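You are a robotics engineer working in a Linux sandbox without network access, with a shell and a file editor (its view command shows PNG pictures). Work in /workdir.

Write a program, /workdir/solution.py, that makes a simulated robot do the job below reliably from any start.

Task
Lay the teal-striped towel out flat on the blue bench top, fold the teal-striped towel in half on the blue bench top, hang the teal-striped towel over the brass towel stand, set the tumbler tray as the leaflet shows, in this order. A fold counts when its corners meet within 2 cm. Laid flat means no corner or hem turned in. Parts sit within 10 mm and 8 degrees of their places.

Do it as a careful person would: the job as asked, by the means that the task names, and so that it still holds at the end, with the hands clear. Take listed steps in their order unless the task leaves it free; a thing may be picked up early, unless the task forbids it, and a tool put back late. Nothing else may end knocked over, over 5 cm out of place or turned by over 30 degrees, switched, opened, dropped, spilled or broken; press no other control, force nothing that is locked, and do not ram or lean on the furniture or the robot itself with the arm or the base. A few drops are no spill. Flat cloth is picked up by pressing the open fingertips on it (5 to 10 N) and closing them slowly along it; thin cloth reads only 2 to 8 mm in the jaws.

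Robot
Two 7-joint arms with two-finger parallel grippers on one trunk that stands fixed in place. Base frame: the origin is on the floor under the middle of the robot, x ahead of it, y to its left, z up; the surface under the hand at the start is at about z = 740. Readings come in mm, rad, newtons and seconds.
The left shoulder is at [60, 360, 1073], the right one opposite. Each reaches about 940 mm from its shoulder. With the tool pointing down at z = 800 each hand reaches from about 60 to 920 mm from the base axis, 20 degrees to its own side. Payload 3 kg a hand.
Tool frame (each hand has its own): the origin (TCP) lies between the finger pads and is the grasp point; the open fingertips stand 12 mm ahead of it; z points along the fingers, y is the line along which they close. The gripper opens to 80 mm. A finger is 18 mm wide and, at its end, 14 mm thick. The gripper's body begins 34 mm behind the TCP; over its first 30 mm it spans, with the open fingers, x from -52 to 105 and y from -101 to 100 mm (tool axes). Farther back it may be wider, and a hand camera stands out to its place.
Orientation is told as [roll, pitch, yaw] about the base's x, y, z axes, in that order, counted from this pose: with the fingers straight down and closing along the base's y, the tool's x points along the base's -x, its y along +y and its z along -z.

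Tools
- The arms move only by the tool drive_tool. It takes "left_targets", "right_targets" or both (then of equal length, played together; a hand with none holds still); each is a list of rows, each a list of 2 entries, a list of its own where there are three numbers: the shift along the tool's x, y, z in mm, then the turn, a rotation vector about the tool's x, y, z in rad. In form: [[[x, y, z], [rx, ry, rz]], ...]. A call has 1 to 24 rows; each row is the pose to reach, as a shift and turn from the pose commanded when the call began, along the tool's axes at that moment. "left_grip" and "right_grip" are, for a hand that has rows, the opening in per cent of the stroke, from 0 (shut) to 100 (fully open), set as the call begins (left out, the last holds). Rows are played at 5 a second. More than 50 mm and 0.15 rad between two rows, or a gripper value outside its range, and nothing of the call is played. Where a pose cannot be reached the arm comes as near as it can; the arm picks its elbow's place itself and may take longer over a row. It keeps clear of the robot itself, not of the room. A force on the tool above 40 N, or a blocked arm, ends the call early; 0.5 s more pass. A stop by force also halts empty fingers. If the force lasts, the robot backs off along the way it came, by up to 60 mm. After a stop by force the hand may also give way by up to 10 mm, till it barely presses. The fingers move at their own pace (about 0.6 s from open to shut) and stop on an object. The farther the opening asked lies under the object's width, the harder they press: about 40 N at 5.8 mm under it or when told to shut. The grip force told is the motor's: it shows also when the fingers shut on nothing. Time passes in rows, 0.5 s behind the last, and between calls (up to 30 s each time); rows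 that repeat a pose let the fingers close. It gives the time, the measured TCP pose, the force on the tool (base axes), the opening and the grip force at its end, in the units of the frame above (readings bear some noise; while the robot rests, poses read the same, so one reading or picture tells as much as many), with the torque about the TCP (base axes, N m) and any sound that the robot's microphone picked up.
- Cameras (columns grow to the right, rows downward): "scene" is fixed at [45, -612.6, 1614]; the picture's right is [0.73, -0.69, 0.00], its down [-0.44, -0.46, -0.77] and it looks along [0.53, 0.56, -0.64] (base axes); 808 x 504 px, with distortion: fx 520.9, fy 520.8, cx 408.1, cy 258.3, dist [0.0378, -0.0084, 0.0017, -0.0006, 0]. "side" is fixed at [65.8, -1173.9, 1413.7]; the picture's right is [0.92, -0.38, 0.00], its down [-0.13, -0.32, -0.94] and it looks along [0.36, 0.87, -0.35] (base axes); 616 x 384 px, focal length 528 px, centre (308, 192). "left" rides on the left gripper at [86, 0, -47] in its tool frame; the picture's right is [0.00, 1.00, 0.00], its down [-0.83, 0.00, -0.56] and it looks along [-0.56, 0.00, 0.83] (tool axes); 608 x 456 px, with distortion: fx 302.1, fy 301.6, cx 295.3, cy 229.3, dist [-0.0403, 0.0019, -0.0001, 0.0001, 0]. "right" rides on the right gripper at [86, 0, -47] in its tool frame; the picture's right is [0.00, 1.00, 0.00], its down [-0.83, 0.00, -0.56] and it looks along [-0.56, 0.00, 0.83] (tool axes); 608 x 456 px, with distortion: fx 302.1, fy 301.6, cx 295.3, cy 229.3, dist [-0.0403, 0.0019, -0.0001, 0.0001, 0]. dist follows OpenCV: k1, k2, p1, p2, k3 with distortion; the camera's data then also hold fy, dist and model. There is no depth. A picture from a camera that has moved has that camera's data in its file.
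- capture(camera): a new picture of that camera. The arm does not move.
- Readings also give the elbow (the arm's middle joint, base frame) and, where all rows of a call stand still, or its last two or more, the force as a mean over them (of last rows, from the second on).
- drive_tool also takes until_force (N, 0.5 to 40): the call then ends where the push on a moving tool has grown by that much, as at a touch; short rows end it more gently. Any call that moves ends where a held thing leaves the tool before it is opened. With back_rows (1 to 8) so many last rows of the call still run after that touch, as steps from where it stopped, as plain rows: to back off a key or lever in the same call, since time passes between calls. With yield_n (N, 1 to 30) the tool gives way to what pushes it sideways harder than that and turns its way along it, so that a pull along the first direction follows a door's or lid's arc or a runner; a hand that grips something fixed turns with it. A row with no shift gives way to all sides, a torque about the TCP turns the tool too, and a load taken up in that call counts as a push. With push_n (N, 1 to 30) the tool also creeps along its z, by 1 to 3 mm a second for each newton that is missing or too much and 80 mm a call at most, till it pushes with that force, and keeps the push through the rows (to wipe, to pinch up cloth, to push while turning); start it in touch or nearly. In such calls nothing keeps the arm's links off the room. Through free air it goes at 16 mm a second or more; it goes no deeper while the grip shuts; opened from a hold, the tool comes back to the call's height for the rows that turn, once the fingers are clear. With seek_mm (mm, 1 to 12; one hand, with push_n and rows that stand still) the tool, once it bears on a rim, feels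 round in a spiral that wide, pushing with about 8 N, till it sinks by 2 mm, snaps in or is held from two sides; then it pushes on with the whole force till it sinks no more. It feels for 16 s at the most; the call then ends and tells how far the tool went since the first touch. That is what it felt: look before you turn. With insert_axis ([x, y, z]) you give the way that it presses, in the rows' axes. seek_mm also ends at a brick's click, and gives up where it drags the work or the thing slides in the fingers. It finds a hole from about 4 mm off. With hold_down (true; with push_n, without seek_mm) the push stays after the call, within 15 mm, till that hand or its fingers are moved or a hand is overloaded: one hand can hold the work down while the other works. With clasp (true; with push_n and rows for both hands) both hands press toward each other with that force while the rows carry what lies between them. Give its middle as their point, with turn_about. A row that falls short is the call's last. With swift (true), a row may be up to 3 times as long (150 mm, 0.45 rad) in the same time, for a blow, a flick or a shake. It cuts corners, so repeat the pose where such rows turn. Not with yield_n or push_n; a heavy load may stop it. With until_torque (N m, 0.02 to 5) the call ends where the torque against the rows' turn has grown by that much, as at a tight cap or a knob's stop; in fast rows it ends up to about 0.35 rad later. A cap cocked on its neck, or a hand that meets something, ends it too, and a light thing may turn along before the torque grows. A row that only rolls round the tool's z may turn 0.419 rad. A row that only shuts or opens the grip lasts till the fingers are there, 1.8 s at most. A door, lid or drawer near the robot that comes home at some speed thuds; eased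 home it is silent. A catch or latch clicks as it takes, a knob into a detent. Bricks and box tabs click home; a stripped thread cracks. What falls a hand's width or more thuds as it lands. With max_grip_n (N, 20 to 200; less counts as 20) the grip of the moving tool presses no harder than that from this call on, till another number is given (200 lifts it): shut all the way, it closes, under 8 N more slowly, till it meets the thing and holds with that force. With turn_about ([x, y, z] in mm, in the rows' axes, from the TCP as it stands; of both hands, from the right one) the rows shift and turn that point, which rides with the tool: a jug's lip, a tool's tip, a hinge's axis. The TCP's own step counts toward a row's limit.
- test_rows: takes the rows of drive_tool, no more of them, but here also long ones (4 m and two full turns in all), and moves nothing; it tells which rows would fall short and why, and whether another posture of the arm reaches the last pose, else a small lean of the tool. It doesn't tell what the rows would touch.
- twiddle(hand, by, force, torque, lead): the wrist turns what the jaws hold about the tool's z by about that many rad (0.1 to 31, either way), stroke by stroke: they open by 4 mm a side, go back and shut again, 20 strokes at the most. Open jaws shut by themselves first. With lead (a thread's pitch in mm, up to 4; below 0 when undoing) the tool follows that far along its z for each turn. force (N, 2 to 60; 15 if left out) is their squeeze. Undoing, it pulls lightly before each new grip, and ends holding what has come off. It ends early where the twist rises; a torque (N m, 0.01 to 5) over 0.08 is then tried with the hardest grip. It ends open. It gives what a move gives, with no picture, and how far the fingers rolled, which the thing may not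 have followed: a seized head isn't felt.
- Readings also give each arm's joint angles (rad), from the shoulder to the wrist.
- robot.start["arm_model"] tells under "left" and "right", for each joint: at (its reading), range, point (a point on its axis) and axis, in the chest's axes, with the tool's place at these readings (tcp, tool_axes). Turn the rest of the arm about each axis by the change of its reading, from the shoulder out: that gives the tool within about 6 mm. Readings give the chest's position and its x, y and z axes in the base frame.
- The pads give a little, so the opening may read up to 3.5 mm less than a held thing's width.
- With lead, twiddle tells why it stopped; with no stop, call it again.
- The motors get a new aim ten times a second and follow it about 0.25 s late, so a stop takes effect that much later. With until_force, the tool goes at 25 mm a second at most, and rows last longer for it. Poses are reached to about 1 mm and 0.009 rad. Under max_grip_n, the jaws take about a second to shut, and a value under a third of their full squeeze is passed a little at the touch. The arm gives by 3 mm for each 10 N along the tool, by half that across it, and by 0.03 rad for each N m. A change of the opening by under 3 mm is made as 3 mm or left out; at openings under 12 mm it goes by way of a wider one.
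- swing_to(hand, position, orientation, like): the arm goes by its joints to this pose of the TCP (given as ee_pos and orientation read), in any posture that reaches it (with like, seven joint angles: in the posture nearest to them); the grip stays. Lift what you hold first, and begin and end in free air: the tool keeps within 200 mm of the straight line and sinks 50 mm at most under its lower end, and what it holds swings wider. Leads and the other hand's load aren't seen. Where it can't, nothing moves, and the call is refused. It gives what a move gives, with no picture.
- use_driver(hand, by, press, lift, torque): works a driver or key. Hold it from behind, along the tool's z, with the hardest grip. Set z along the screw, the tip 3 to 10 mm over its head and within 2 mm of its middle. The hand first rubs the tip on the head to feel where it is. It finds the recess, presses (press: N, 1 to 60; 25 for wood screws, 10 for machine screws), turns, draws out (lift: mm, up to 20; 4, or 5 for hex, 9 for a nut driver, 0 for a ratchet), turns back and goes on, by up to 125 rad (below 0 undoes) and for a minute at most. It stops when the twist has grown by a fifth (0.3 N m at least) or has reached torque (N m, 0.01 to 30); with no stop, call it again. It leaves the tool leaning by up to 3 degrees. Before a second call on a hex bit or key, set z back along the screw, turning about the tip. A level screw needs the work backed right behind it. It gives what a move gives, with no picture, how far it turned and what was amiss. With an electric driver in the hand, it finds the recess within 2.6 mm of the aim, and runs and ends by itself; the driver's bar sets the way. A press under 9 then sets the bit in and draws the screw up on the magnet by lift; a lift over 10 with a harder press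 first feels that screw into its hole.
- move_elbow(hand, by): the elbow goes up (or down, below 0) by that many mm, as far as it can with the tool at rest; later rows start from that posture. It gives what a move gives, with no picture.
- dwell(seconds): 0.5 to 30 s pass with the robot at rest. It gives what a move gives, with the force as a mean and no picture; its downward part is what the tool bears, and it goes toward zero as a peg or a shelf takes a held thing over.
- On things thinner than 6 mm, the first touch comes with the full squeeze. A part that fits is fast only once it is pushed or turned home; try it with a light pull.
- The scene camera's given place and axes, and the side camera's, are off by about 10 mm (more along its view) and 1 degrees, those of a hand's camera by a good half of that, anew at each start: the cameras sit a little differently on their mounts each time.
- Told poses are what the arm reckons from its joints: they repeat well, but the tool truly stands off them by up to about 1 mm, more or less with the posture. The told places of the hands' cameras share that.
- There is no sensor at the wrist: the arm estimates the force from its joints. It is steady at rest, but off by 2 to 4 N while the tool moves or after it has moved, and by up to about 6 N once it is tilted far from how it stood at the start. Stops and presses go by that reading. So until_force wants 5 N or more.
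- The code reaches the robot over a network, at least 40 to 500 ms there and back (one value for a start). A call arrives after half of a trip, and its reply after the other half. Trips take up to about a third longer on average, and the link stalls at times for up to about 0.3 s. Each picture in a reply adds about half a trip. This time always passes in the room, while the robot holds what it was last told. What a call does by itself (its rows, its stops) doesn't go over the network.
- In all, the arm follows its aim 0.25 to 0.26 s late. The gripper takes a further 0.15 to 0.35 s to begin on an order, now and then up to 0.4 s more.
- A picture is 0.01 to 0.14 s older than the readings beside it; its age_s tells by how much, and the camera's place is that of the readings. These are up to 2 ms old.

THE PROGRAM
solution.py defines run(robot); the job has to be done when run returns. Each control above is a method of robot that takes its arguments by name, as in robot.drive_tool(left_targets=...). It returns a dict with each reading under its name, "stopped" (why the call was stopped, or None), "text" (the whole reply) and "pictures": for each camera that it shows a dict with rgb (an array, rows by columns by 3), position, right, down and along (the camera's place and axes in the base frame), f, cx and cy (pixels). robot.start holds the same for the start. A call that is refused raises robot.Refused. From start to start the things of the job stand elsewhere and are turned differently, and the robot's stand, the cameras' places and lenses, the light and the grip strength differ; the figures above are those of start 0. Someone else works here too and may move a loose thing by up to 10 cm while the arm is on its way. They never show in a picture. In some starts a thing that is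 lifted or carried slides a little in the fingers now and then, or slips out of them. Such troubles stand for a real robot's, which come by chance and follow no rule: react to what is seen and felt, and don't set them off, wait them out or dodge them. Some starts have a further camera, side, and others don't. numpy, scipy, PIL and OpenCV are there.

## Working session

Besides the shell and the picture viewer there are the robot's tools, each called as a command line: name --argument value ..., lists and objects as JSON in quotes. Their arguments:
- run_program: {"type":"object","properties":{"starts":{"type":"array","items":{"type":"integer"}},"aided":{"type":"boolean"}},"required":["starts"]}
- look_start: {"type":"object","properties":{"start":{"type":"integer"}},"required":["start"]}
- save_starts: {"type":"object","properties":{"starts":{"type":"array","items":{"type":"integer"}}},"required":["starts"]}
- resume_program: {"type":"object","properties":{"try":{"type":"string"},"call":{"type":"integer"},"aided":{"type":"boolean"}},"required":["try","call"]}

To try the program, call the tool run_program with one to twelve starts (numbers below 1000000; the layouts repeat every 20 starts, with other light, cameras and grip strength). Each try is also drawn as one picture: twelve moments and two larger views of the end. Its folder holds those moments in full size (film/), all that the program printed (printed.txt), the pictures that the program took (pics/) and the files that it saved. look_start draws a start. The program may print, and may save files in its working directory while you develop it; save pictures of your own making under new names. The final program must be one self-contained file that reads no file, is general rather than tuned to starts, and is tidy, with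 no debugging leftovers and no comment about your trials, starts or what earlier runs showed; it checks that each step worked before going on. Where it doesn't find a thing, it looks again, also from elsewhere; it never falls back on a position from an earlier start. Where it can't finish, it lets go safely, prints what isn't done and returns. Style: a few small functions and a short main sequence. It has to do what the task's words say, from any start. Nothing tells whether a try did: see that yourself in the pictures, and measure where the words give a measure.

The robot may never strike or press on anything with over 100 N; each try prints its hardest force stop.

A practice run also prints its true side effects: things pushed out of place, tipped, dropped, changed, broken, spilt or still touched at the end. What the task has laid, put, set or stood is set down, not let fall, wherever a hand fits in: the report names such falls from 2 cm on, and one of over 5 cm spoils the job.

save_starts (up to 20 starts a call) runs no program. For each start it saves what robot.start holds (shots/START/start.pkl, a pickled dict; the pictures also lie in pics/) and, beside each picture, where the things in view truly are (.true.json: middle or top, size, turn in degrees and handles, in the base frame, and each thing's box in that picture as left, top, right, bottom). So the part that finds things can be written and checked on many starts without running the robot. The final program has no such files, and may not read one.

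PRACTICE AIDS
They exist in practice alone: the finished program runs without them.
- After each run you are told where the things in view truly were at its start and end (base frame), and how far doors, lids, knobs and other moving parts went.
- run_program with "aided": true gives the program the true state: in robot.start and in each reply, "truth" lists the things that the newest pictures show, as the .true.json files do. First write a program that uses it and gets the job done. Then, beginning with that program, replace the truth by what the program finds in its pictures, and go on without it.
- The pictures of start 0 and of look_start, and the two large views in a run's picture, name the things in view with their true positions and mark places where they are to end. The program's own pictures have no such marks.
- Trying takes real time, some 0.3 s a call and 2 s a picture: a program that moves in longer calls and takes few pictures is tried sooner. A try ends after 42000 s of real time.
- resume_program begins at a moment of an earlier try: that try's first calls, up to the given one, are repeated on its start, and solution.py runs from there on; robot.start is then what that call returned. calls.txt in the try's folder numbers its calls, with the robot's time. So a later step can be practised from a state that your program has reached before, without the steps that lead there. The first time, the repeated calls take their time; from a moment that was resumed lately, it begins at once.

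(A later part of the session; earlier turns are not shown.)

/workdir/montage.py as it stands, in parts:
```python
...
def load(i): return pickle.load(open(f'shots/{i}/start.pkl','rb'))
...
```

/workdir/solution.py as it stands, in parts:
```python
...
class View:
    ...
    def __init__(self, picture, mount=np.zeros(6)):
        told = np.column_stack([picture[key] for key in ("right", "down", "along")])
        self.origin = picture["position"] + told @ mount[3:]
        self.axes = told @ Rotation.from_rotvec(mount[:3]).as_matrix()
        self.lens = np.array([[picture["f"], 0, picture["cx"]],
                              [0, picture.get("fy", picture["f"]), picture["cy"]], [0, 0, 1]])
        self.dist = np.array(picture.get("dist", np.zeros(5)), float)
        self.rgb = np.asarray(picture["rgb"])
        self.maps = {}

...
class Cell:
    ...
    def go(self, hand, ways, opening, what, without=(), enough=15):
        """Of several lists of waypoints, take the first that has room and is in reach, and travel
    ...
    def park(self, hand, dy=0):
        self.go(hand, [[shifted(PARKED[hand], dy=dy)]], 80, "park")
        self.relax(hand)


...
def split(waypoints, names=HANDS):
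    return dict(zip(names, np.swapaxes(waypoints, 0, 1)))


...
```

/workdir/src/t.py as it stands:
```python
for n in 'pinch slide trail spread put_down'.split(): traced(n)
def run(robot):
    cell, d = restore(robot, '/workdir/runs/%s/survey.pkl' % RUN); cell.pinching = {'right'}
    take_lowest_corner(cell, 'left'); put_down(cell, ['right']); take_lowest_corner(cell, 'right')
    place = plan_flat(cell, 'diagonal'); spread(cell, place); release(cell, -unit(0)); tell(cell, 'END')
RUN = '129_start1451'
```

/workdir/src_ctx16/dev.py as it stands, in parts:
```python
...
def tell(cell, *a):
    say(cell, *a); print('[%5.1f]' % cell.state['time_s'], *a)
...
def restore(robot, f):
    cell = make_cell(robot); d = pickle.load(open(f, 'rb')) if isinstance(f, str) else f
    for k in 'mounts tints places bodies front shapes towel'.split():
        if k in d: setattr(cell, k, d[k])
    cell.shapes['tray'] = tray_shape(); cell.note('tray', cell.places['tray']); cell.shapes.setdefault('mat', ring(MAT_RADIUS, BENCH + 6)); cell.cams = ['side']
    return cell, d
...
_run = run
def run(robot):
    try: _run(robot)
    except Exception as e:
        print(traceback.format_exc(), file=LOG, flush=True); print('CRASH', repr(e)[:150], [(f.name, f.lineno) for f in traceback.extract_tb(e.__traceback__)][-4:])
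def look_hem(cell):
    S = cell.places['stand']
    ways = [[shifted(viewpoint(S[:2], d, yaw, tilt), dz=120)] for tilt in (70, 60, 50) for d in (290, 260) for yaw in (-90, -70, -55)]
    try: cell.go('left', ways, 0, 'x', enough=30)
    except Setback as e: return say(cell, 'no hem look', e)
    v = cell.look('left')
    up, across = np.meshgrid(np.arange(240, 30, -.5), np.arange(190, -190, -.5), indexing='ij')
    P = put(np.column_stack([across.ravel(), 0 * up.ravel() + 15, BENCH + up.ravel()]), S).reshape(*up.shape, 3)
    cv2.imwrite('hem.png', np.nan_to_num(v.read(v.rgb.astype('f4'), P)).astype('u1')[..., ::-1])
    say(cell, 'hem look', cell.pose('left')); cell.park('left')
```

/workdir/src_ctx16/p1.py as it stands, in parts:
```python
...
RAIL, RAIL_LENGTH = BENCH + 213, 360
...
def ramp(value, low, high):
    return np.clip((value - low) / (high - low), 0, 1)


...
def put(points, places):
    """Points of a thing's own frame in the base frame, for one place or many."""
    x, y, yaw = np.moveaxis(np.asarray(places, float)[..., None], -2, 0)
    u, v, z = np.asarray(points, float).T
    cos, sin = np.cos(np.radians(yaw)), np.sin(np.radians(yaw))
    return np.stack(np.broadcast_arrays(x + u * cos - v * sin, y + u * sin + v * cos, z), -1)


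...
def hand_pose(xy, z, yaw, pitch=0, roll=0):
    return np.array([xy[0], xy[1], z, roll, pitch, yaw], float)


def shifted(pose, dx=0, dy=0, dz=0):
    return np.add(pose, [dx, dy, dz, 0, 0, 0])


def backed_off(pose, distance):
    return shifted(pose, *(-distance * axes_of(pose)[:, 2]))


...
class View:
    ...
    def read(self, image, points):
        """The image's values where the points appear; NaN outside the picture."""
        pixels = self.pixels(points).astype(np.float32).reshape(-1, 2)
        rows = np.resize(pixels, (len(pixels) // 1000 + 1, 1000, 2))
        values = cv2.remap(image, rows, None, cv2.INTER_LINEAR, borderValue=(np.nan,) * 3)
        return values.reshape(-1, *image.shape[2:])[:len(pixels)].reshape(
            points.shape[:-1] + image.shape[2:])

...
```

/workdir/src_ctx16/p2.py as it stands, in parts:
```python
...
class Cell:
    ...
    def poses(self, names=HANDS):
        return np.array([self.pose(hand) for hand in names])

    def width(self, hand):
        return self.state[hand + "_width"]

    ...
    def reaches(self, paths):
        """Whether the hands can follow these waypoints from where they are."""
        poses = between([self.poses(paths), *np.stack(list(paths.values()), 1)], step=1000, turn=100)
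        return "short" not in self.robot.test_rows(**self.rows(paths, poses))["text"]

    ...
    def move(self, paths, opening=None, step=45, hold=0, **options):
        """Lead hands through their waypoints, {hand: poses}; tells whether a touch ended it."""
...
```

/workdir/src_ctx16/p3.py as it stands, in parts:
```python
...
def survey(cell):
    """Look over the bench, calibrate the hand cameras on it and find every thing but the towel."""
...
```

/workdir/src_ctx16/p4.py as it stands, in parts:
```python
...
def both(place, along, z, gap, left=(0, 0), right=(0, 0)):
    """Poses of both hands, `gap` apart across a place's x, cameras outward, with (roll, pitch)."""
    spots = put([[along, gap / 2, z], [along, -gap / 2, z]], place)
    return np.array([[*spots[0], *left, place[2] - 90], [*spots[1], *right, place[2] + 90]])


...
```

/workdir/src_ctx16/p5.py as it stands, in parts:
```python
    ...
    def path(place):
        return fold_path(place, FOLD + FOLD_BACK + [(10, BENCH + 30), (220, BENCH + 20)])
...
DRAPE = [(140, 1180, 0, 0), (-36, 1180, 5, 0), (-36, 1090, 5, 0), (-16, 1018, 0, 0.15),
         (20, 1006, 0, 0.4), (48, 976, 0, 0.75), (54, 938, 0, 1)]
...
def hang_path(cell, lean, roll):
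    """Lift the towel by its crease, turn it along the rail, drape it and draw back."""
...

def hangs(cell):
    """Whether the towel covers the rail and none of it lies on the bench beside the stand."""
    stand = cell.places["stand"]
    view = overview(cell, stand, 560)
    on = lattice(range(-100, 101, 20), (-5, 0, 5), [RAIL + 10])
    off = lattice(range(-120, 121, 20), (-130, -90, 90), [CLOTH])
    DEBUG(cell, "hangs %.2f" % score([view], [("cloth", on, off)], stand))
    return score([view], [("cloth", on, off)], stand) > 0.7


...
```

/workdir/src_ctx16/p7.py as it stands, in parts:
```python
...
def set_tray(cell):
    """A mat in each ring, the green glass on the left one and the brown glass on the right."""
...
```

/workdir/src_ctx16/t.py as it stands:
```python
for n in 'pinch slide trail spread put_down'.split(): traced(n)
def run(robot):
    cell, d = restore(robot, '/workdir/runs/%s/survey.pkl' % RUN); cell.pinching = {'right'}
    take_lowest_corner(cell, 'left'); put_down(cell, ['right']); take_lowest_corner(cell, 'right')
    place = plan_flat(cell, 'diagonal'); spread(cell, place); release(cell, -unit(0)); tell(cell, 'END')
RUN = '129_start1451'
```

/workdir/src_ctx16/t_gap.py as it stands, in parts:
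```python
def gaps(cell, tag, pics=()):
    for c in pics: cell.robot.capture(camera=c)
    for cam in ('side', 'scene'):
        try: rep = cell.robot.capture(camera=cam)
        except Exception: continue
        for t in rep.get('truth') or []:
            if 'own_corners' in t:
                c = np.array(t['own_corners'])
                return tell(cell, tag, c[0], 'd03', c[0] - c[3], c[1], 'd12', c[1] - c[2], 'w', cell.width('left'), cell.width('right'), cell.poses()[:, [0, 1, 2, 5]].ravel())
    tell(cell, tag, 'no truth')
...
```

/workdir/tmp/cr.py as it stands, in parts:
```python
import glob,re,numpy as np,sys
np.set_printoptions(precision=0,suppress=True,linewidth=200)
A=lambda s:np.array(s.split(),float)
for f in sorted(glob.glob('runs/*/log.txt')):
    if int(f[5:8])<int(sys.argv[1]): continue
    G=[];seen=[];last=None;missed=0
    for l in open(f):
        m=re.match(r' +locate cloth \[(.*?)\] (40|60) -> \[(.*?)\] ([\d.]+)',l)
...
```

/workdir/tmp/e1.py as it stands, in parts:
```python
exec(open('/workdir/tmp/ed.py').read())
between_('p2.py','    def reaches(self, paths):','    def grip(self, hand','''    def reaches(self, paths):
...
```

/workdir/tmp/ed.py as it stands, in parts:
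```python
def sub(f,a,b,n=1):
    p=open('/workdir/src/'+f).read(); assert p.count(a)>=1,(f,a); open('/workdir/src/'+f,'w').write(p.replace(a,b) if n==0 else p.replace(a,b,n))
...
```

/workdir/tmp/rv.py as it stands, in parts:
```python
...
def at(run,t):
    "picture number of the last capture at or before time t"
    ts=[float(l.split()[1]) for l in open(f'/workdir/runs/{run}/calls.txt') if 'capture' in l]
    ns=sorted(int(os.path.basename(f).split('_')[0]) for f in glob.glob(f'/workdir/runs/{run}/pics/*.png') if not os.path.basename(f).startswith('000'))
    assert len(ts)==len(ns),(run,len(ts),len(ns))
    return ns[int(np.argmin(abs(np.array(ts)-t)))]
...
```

```bash
cd /workdir && python3 - <<'E'
s=open('/workdir/src/t_gap.py').read()
s=s[:s.index('def run(robot)')]
s=s.replace("return tell(cell, tag, c[0], 'd03', c[0] - c[3], c[1], 'd12', c[1] - c[2], 'w', cell.width('left'), cell.width('right'), cell.poses()[:, [0, 1, 2, 5]].ravel())","return tell(cell, tag, c[0], 'd03', c[0] - c[3], c[1], 'd12', c[1] - c[2], cell.pose('left')[:3], np.array(cell.state['left_contact_force']))")
s+='''def run(robot):
    cell, d = restore(robot, '/workdir/runs/%s/survey.pkl' % RUN)
    gaps(cell, 'start')
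    S = cell.places['stand']; tell(cell, S)
    for along in (-105, -105, 100):
        spot = put([[along, -5, 0]], S)[0]
        pose = hand_pose(spot, RAIL + 45, -90)
        cell.move({'left': [shifted(pose, dz=80), pose]}, 0)
        cell.move({'left': [shifted(pose, dz=-25)]}, step=2, until_force=5); gaps(cell, 'touch', ['left'])
        cell.move({'left': [shifted(cell.pose('left'), dy=10)]}, step=2, push_n=4, hold=1); gaps(cell, 'stroked', ['left'])
        cell.move({'left': [shifted(cell.pose('left'), dz=40)]}, step=10, hold=3); gaps(cell, 'up')
RUN = '132_start1503'
'''
open('/workdir/src/t.py','w').write(s)
E
./make.sh src/dev.py src/t.py
```

```text
1923 solution.py
```

resume_program --try "132_start1503" --call 137 --aided true

```text
start 1503: the program ran to its end; ended at 271 s after 28 calls; force stops 0; side effects: none; picture: runs/133_start1503/film.png
truly, at the start (base frame, mm): teal-striped towel middle [614.0, 87.0, 760.0], its own corners [[484.0, 23.0, 743.0], [598.0, 62.0, 743.0], [721.0, 75.0, 762.0], [536.0, 245.0, 744.0]], 33% lying open; blue bench top top [815.0, 20.0, 740.0], turned -90.0 degrees; tumbler tray middle [548.0, -314.0, 744.0], turned 85.0 degrees; round mat middle [838.0, -199.0, 784.0], turned -18.0 degrees; tooth glass middle [678.0, -289.0, 783.0], turned -87.0 degrees; round mat middle [824.0, -241.0, 784.0], turned -18.0 degrees; tooth glass middle [719.0, -385.0, 783.0], turned -122.0 degrees
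truly, at the end (base frame, mm): teal-striped towel middle [694.0, 411.0, 913.0], its own corners [[844.0, 435.0, 860.0], [552.0, 428.0, 859.0], [553.0, 425.0, 841.0], [838.0, 438.0, 850.0]], 13% lying open; blue bench top top [815.0, 20.0, 740.0], turned -90.0 degrees; tumbler tray middle [548.0, -314.0, 744.0], turned 85.0 degrees; round mat middle [838.0, -199.0, 784.0], turned -18.0 degrees; tooth glass middle [678.0, -289.0, 783.0], turned -87.0 degrees; round mat middle [824.0, -241.0, 784.0], turned -18.0 degrees; tooth glass middle [719.0, -385.0, 783.0], turned -122.0 degrees
[236.8] start [841. 435. 869.] d03 [ 4.  0. 11.] [547. 428. 882.] d12 [-3.  4. 24.] [ 641.  407. 1221.] [ 1. -0.  1.]
[236.8] [709. 409.  -0.]
[244.5] touch [840. 435. 868.] d03 [ 4.  0. 11.] [547. 427. 887.] d12 [-1.  5. 27.] [605. 403. 977.] [-0. -1.  4.]
[246.8] stroked [843. 435. 870.] d03 [ 4. -1. 12.] [550. 432. 875.] d12 [-1.  4. 21.] [605. 412. 977.] [ 0. -2.  4.]
[249.4] up [844. 436. 870.] d03 [ 6. -1. 11.] [552. 430. 870.] d12 [-1.  4. 19.] [ 605.  413. 1016.] [ 0. -1.  1.]
[254.6] touch [843. 435. 870.] d03 [ 5. -1. 12.] [550. 433. 875.] d12 [-1.  5. 22.] [605. 404. 978.] [ 0. -0.  4.]
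[257.0] stroked [847. 435. 870.] d03 [ 6. -3. 11.] [555. 428. 862.] d12 [ 0.  3. 20.] [604. 414. 977.] [-0. -2.  4.]
[259.7] up [847. 435. 871.] d03 [ 6. -3. 12.] [556. 428. 858.] d12 [ 0.  3. 17.] [ 604.  414. 1016.] [ 0. -0.  1.]
[265.5] touch [852. 437. 881.] d03 [12. -6. 19.] [558. 427. 857.] d12 [ 0.  3. 17.] [809. 404. 978.] [ 0. -0.  3.]
[267.8] stroked [845. 438. 862.] d03 [ 6. -3. 10.] [552. 428. 859.] d12 [-1.  3. 18.] [809. 414. 978.] [-0.  0.  4.]
[270.4] up [844. 435. 860.] d03 [ 6. -3. 10.] [552. 428. 859.] d12 [-1.  3. 18.] [ 809.  414. 1017.] [-1. -1.  2.]
```

```bash
cd /workdir && python3 - <<'E'
exec(open('/workdir/tmp/ed.py').read())
sub('p5.py','''def hangs(cell):''','''def even_out(cell):
    """Stroke the outer layer, which the right hand's lean has drawn back, toward its hem."""
    cell.park("right")
    pose = hand_pose(put([[-115, -6, 0]], cell.places["stand"])[0], RAIL + 40, -90)
    cell.go("left", [[pose]], 0, "even out the towel")
    cell.move({"left": [shifted(pose, dz=-18)]}, step=2, until_force=5)
    pose = shifted(cell.pose("left"), dy=12)
    cell.move({"left": [pose, shifted(pose, dz=15)]}, step=3)


def hangs(cell):''')
open('/workdir/src/t.py','w').write('''import glob
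def run(robot):
    P = np.array(robot.start['left_ee_pos'])
    cell, d = restore(robot, '/workdir/runs/%s/survey.pkl' % RUN)
    even_out(cell); tell(cell, cell.pose('left'), hangs(cell))
RUN = open('/workdir/tmp/RUN').read().strip()
''')
import glob,json,os
for run in '132_start1504 132_start1505 129_start1449 129_start1451 129_start1447 129_start1452'.split():
    calls=[l.split() for l in open(f'/workdir/runs/{run}/calls.txt')]
    caps=[c for c in calls if 'capture' in c[-1]]
    fs=sorted((f for f in glob.glob(f'/workdir/runs/{run}/pics/*.json') if 'true' not in f and not os.path.basename(f).startswith('000')),key=lambda f:int(os.path.basename(f).split('_')[0]))
    print(run,[(c[0],c[1]) for c,f in list(zip(caps,fs))[10:] if 'left' in f and json.load(open(f))['position'][2]>1240])
E
echo 132_start1505 > tmp/RUN; ./make.sh src/dev.py src/t.py; sed -i "s#^RUN = open.*#RUN = '132_start1505'#" solution.py
```

```text
132_start1504 [('120', '202.3'), ('255', '386.2')]
132_start1505 [('278', '536.2'), ('403', '724.8')]
129_start1449 [('276', '435.1'), ('396', '618.9')]
129_start1451 [('325', '698.6'), ('453', '904.5')]
129_start1447 [('584', '934.9'), ('703', '1067.9')]
129_start1452 [('147', '254.9'), ('266', '418.4')]
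1917 solution.py
```

```bash
cd /workdir && cat > src/t.py <<'E'
RUNS = {202.3: '132_start1504', 536.2: '132_start1505', 435.1: '129_start1449', 698.6: '129_start1451', 934.9: '129_start1447', 254.9: '129_start1452', 236.8: '132_start1503'}
def run(robot):
    cell, d = restore(robot, '/workdir/runs/%s/survey.pkl' % RUNS[min(RUNS, key=lambda t: abs(t - robot.start['time_s']))])
    even_out(cell); tell(cell, cell.pose('left'), hangs(cell))
E
./make.sh src/dev.py src/t.py
```

```text
1915 solution.py
```

resume_program --try "132_start1504" --call 120

```text
start 1504: the program ran to its end; ended at 218 s after 11 calls; force stops 0; side effects: none; picture: runs/134_start1504/film.png
truly, at the start (base frame, mm): 
truly, at the end (base frame, mm): 
[217.9] [444. 467. 992.   0.  -0. -90.] True
```

resume_program --try "129_start1452" --call 147

```text
start 1452: the program ran to its end; ended at 272 s after 11 calls; force stops 0; side effects: none; picture: runs/135_start1452/film.png
truly, at the start (base frame, mm): 
truly, at the end (base frame, mm): 
[271.7] [446. 462. 991.  -0.   0. -90.] True
```

resume_program --try "129_start1449" --call 276

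```text
start 1449: the program ran to its end; ended at 451 s after 11 calls; force stops 0; side effects: none; picture: runs/136_start1449/film.png
truly, at the start (base frame, mm): 
truly, at the end (base frame, mm): 
[450.5] [344. 466. 994.  -0.   0. -90.] True
```

```bash
cd /workdir && cat >> src/t.py <<'E'
    cell.park('left'); set_tray(cell); hangs(cell)
E
./make.sh src/dev.py src/t.py
```

```text
1916 solution.py
```

resume_program --try "132_start1504" --call 120

```text
start 1504: the program ran to its end; ended at 414 s after 152 calls; force stops 0; side effects: none; picture: runs/137_start1504/film.png
truly, at the start (base frame, mm): 
truly, at the end (base frame, mm): teal-striped towel middle [564.0, 461.0, 913.0], its own corners [[710.0, 484.0, 859.0], [422.0, 479.0, 855.0], [426.0, 476.0, 836.0], [717.0, 475.0, 852.0]], 13% lying open; blue bench top top [665.0, 70.0, 740.0], turned -90.0 degrees; tumbler tray middle [430.0, -276.0, 744.0], turned 83.0 degrees; round mat middle [424.0, -324.0, 749.0], turned 116.0 degrees; tooth glass middle [437.0, -231.0, 795.0], turned -43.0 degrees; round mat middle [435.0, -230.0, 749.0], turned 114.0 degrees; tooth glass middle [427.0, -322.0, 795.0], turned -118.0 degrees
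[217.9] [444. 467. 992.   0.  -0. -90.] True
[295.5] SETBACK the fingers missed the green glass_step>pick_up
```

resume_program --try "129_start1452" --call 147

```text
start 1452: the program ran to its end; ended at 423 s after 128 calls; force stops 0; side effects: none; picture: runs/138_start1452/film.png
truly, at the start (base frame, mm): 
truly, at the end (base frame, mm): teal-striped towel middle [564.0, 461.0, 913.0], its own corners [[708.0, 481.0, 860.0], [419.0, 479.0, 862.0], [425.0, 475.0, 841.0], [714.0, 473.0, 851.0]], 13% lying open; blue bench top top [665.0, 70.0, 740.0], turned -90.0 degrees; tumbler tray middle [406.0, -258.0, 744.0], turned -95.0 degrees; round mat middle [403.0, -304.0, 749.0], turned 117.0 degrees; tooth glass middle [413.0, -209.0, 795.0], turned -112.0 degrees; round mat middle [411.0, -212.0, 749.0], turned 115.0 degrees; tooth glass middle [404.0, -302.0, 795.0], turned -124.0 degrees
[271.2] [446. 461. 991.  -0.  -0. -90.] True
```

resume_program --try "129_start1449" --call 276

```text
start 1449: the program ran to its end; ended at 631 s after 132 calls; force stops 0; side effects: none; picture: runs/139_start1449/film.png
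truly, at the start (base frame, mm): 
truly, at the end (base frame, mm): teal-striped towel middle [459.0, 461.0, 912.0], its own corners [[318.0, 485.0, 849.0], [605.0, 494.0, 866.0], [608.0, 465.0, 856.0], [326.0, 460.0, 840.0]], 13% lying open; blue bench top top [565.0, 70.0, 740.0], turned -90.0 degrees; tumbler tray middle [302.0, -295.0, 744.0], turned -96.0 degrees; round mat middle [297.0, -343.0, 749.0], turned 116.0 degrees; tooth glass middle [306.0, -247.0, 795.0], turned -69.0 degrees; round mat middle [306.0, -247.0, 749.0], turned -56.0 degrees; tooth glass middle [298.0, -342.0, 795.0], turned -74.0 degrees
[450.5] [344. 466. 994.  -0.   0. -90.] True
```

```bash
cd /workdir && cp src_ctx16/p5.py src/p5.py && ./make.sh && cmp solution.py solution_cand_16.py && python3 - <<'E'
import glob,pickle,re,numpy as np
out={}
for f in sorted(glob.glob('runs/1[012][0-9]_*/log.txt')):
    run=f.split('/')[1]
    if run[:3] not in ('109','111','113','129'): continue
    L=[l for l in open(f) if '] carried' in l]
    if not L: continue
    S=pickle.load(open(f'runs/{run}/survey.pkl','rb'))['places']['stand']
    p=re.findall(r'\[([^\]]*)\]',L[-1])[1].split()
    out.setdefault((round(S[0]/50)*50,round(S[1]/50)*50+10,round(np.hypot(S[0]-60,S[1]+360),-1)),[]).append((run[9:],p[3]))
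for k in sorted(out,key=lambda k:k[2]): print(k,out[k])
E
```

```text
1792 solution.py
(450, 260, np.float64(740.0)) [('1225', '45.'), ('1305', '32.'), ('1306', '32.'), ('1310', '32.'), ('1445', '32.'), ('1446', '32.')]
(450, 310, np.float64(780.0)) [('1219', '45.'), ('1319', '32.')]
(500, 360, np.float64(850.0)) [('1307', '32.'), ('1447', '32.')]
(550, 360, np.float64(880.0)) [('1215', '45.'), ('1302', '32.')]
(500, 410, np.float64(890.0)) [('1216', '45.'), ('1218', '45.'), ('1300', '45.'), ('1456', '45.'), ('1458', '32.')]
(450, 460, np.float64(910.0)) [('1229', '45.'), ('1231', '45.'), ('1309', '45.'), ('1311', '45.'), ('1449', '45.'), ('1451', '45.')]
(600, 410, np.float64(940.0)) [('1214', '45.')]
(600, 410, np.float64(950.0)) [('1213', '45.'), ('1301', '45.'), ('1441', '45.'), ('1453', '45.'), ('1454', '45.')]
(550, 460, np.float64(960.0)) [('1212', '60.'), ('1217', '60.'), ('1312', '60.'), ('1452', '60.')]
(700, 410, np.float64(1010.0)) [('1223', '75.'), ('1303', '75.'), ('1443', '75.')]
```

```bash
cd /workdir && grep "pinch right" runs/129_start1452/log.txt | tail -1; grep "pinch right" runs/129_start1443/log.txt | tail -1; for r in 1452 1443; do t=$(grep "pinch right" runs/129_start$r/log.txt | tail -1 | cut -c2-6); grep " $t s" runs/129_start$r/calls.txt; done
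cat > src/t.py <<'E'
V = {}
def drape_path(cell, gap, lean, roll):
    stand = cell.places["stand"]
    far = ramp(stand[0], 560, 710)
    waypoints = []
    for aside, z, turn, share in DRAPE:
        place = put([[-V['dx'], -aside, stand[2] - 90 + turn]], stand)[0]
        poses = both(place, 0, min(z, V['z']), gap, (-lean * share, far * (20 - 10 * share)), (roll, 0))
        poses[1, 5] -= V['yaw']
        waypoints.append(np.array([backed_off(pose, 20) for pose in poses]))
    return waypoints
def run(robot):
    cell, d = restore(robot, '/workdir/runs/%s/survey.pkl' % ('129_start1443' if robot.start['left_ee_pos'][0] > 620 else '129_start1452'))
    for z, dx, yaw in [(1180, 0, 0), (1155, 0, 0), (1155, 15, 0), (1155, 15, 10), (1155, 15, 20), (1180, 15, 20), (1155, 15, 35), (1155, 25, 35)]:
        V.update(z=z, dx=dx, yaw=yaw)
        print(V, next((roll for roll in range(24, 80, 4) if cell.reaches(split(hang_path(cell, 32, roll)))), None))
E
./make.sh src/dev.py src/t.py
```

```text
[220.3] pinch right  L [518. 292. 759.   0.   0. -93.] 10.8 R [514.  35. 759.   0.  -0.  91.] 13.7 cpu 0.1
[212.6] pinch right  L [666. 241. 760.   0.   0. -93.] 10.8 R [668. -11. 759.  -0.  -0.  98.] 9.9 cpu 0.2
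128 220.3 s drive_tool
118 212.6 s drive_tool
1917 solution.py
```

```bash
cd /workdir && cat src/t.py && cat make.sh && wc -l src/*.py
```

```text
V = {}
def drape_path(cell, gap, lean, roll):
    stand = cell.places["stand"]
    far = ramp(stand[0], 560, 710)
    waypoints = []
    for aside, z, turn, share in DRAPE:
        place = put([[-V['dx'], -aside, stand[2] - 90 + turn]], stand)[0]
        poses = both(place, 0, min(z, V['z']), gap, (-lean * share, far * (20 - 10 * share)), (roll, 0))
        poses[1, 5] -= V['yaw']
        waypoints.append(np.array([backed_off(pose, 20) for pose in poses]))
    return waypoints
def run(robot):
    cell, d = restore(robot, '/workdir/runs/%s/survey.pkl' % ('129_start1443' if robot.start['left_ee_pos'][0] > 620 else '129_start1452'))
    for z, dx, yaw in [(1180, 0, 0), (1155, 0, 0), (1155, 15, 0), (1155, 15, 10), (1155, 15, 20), (1180, 15, 20), (1155, 15, 35), (1155, 25, 35)]:
        V.update(z=z, dx=dx, yaw=yaw)
        print(V, next((roll for roll in range(24, 80, 4) if cell.reaches(split(hang_path(cell, 32, roll)))), None))
#!/bin/bash
# make.sh [dev tail files...]; without arguments: the final program
cd /workdir
if [ $# = 0 ]; then cat src/p[1-9].py | grep -v '^ *\(DEBUG\|FAILED\|CHECKPOINT\)(' > solution.py; else cat src/p[1-9].py "$@" > solution.py; fi
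python3 -m pyflakes solution.py 2>/dev/null; python3 -c "import ast;ast.parse(open('solution.py').read())"; wc -l solution.py
    96 src/dev.py
    16 src/layouts.py
   439 src/p1.py
   236 src/p2.py
   100 src/p3.py
   508 src/p4.py
   235 src/p5.py
   201 src/p6.py
    86 src/p7.py
    16 src/t.py
    15 src/t0.py
    25 src/t_drop.py
    10 src/t_fetch.py
    25 src/t_gap.py
    33 src/t_hang.py
     4 src/t_job.py
     7 src/t_rec.py
     5 src/t_var.py
  2057 total
```

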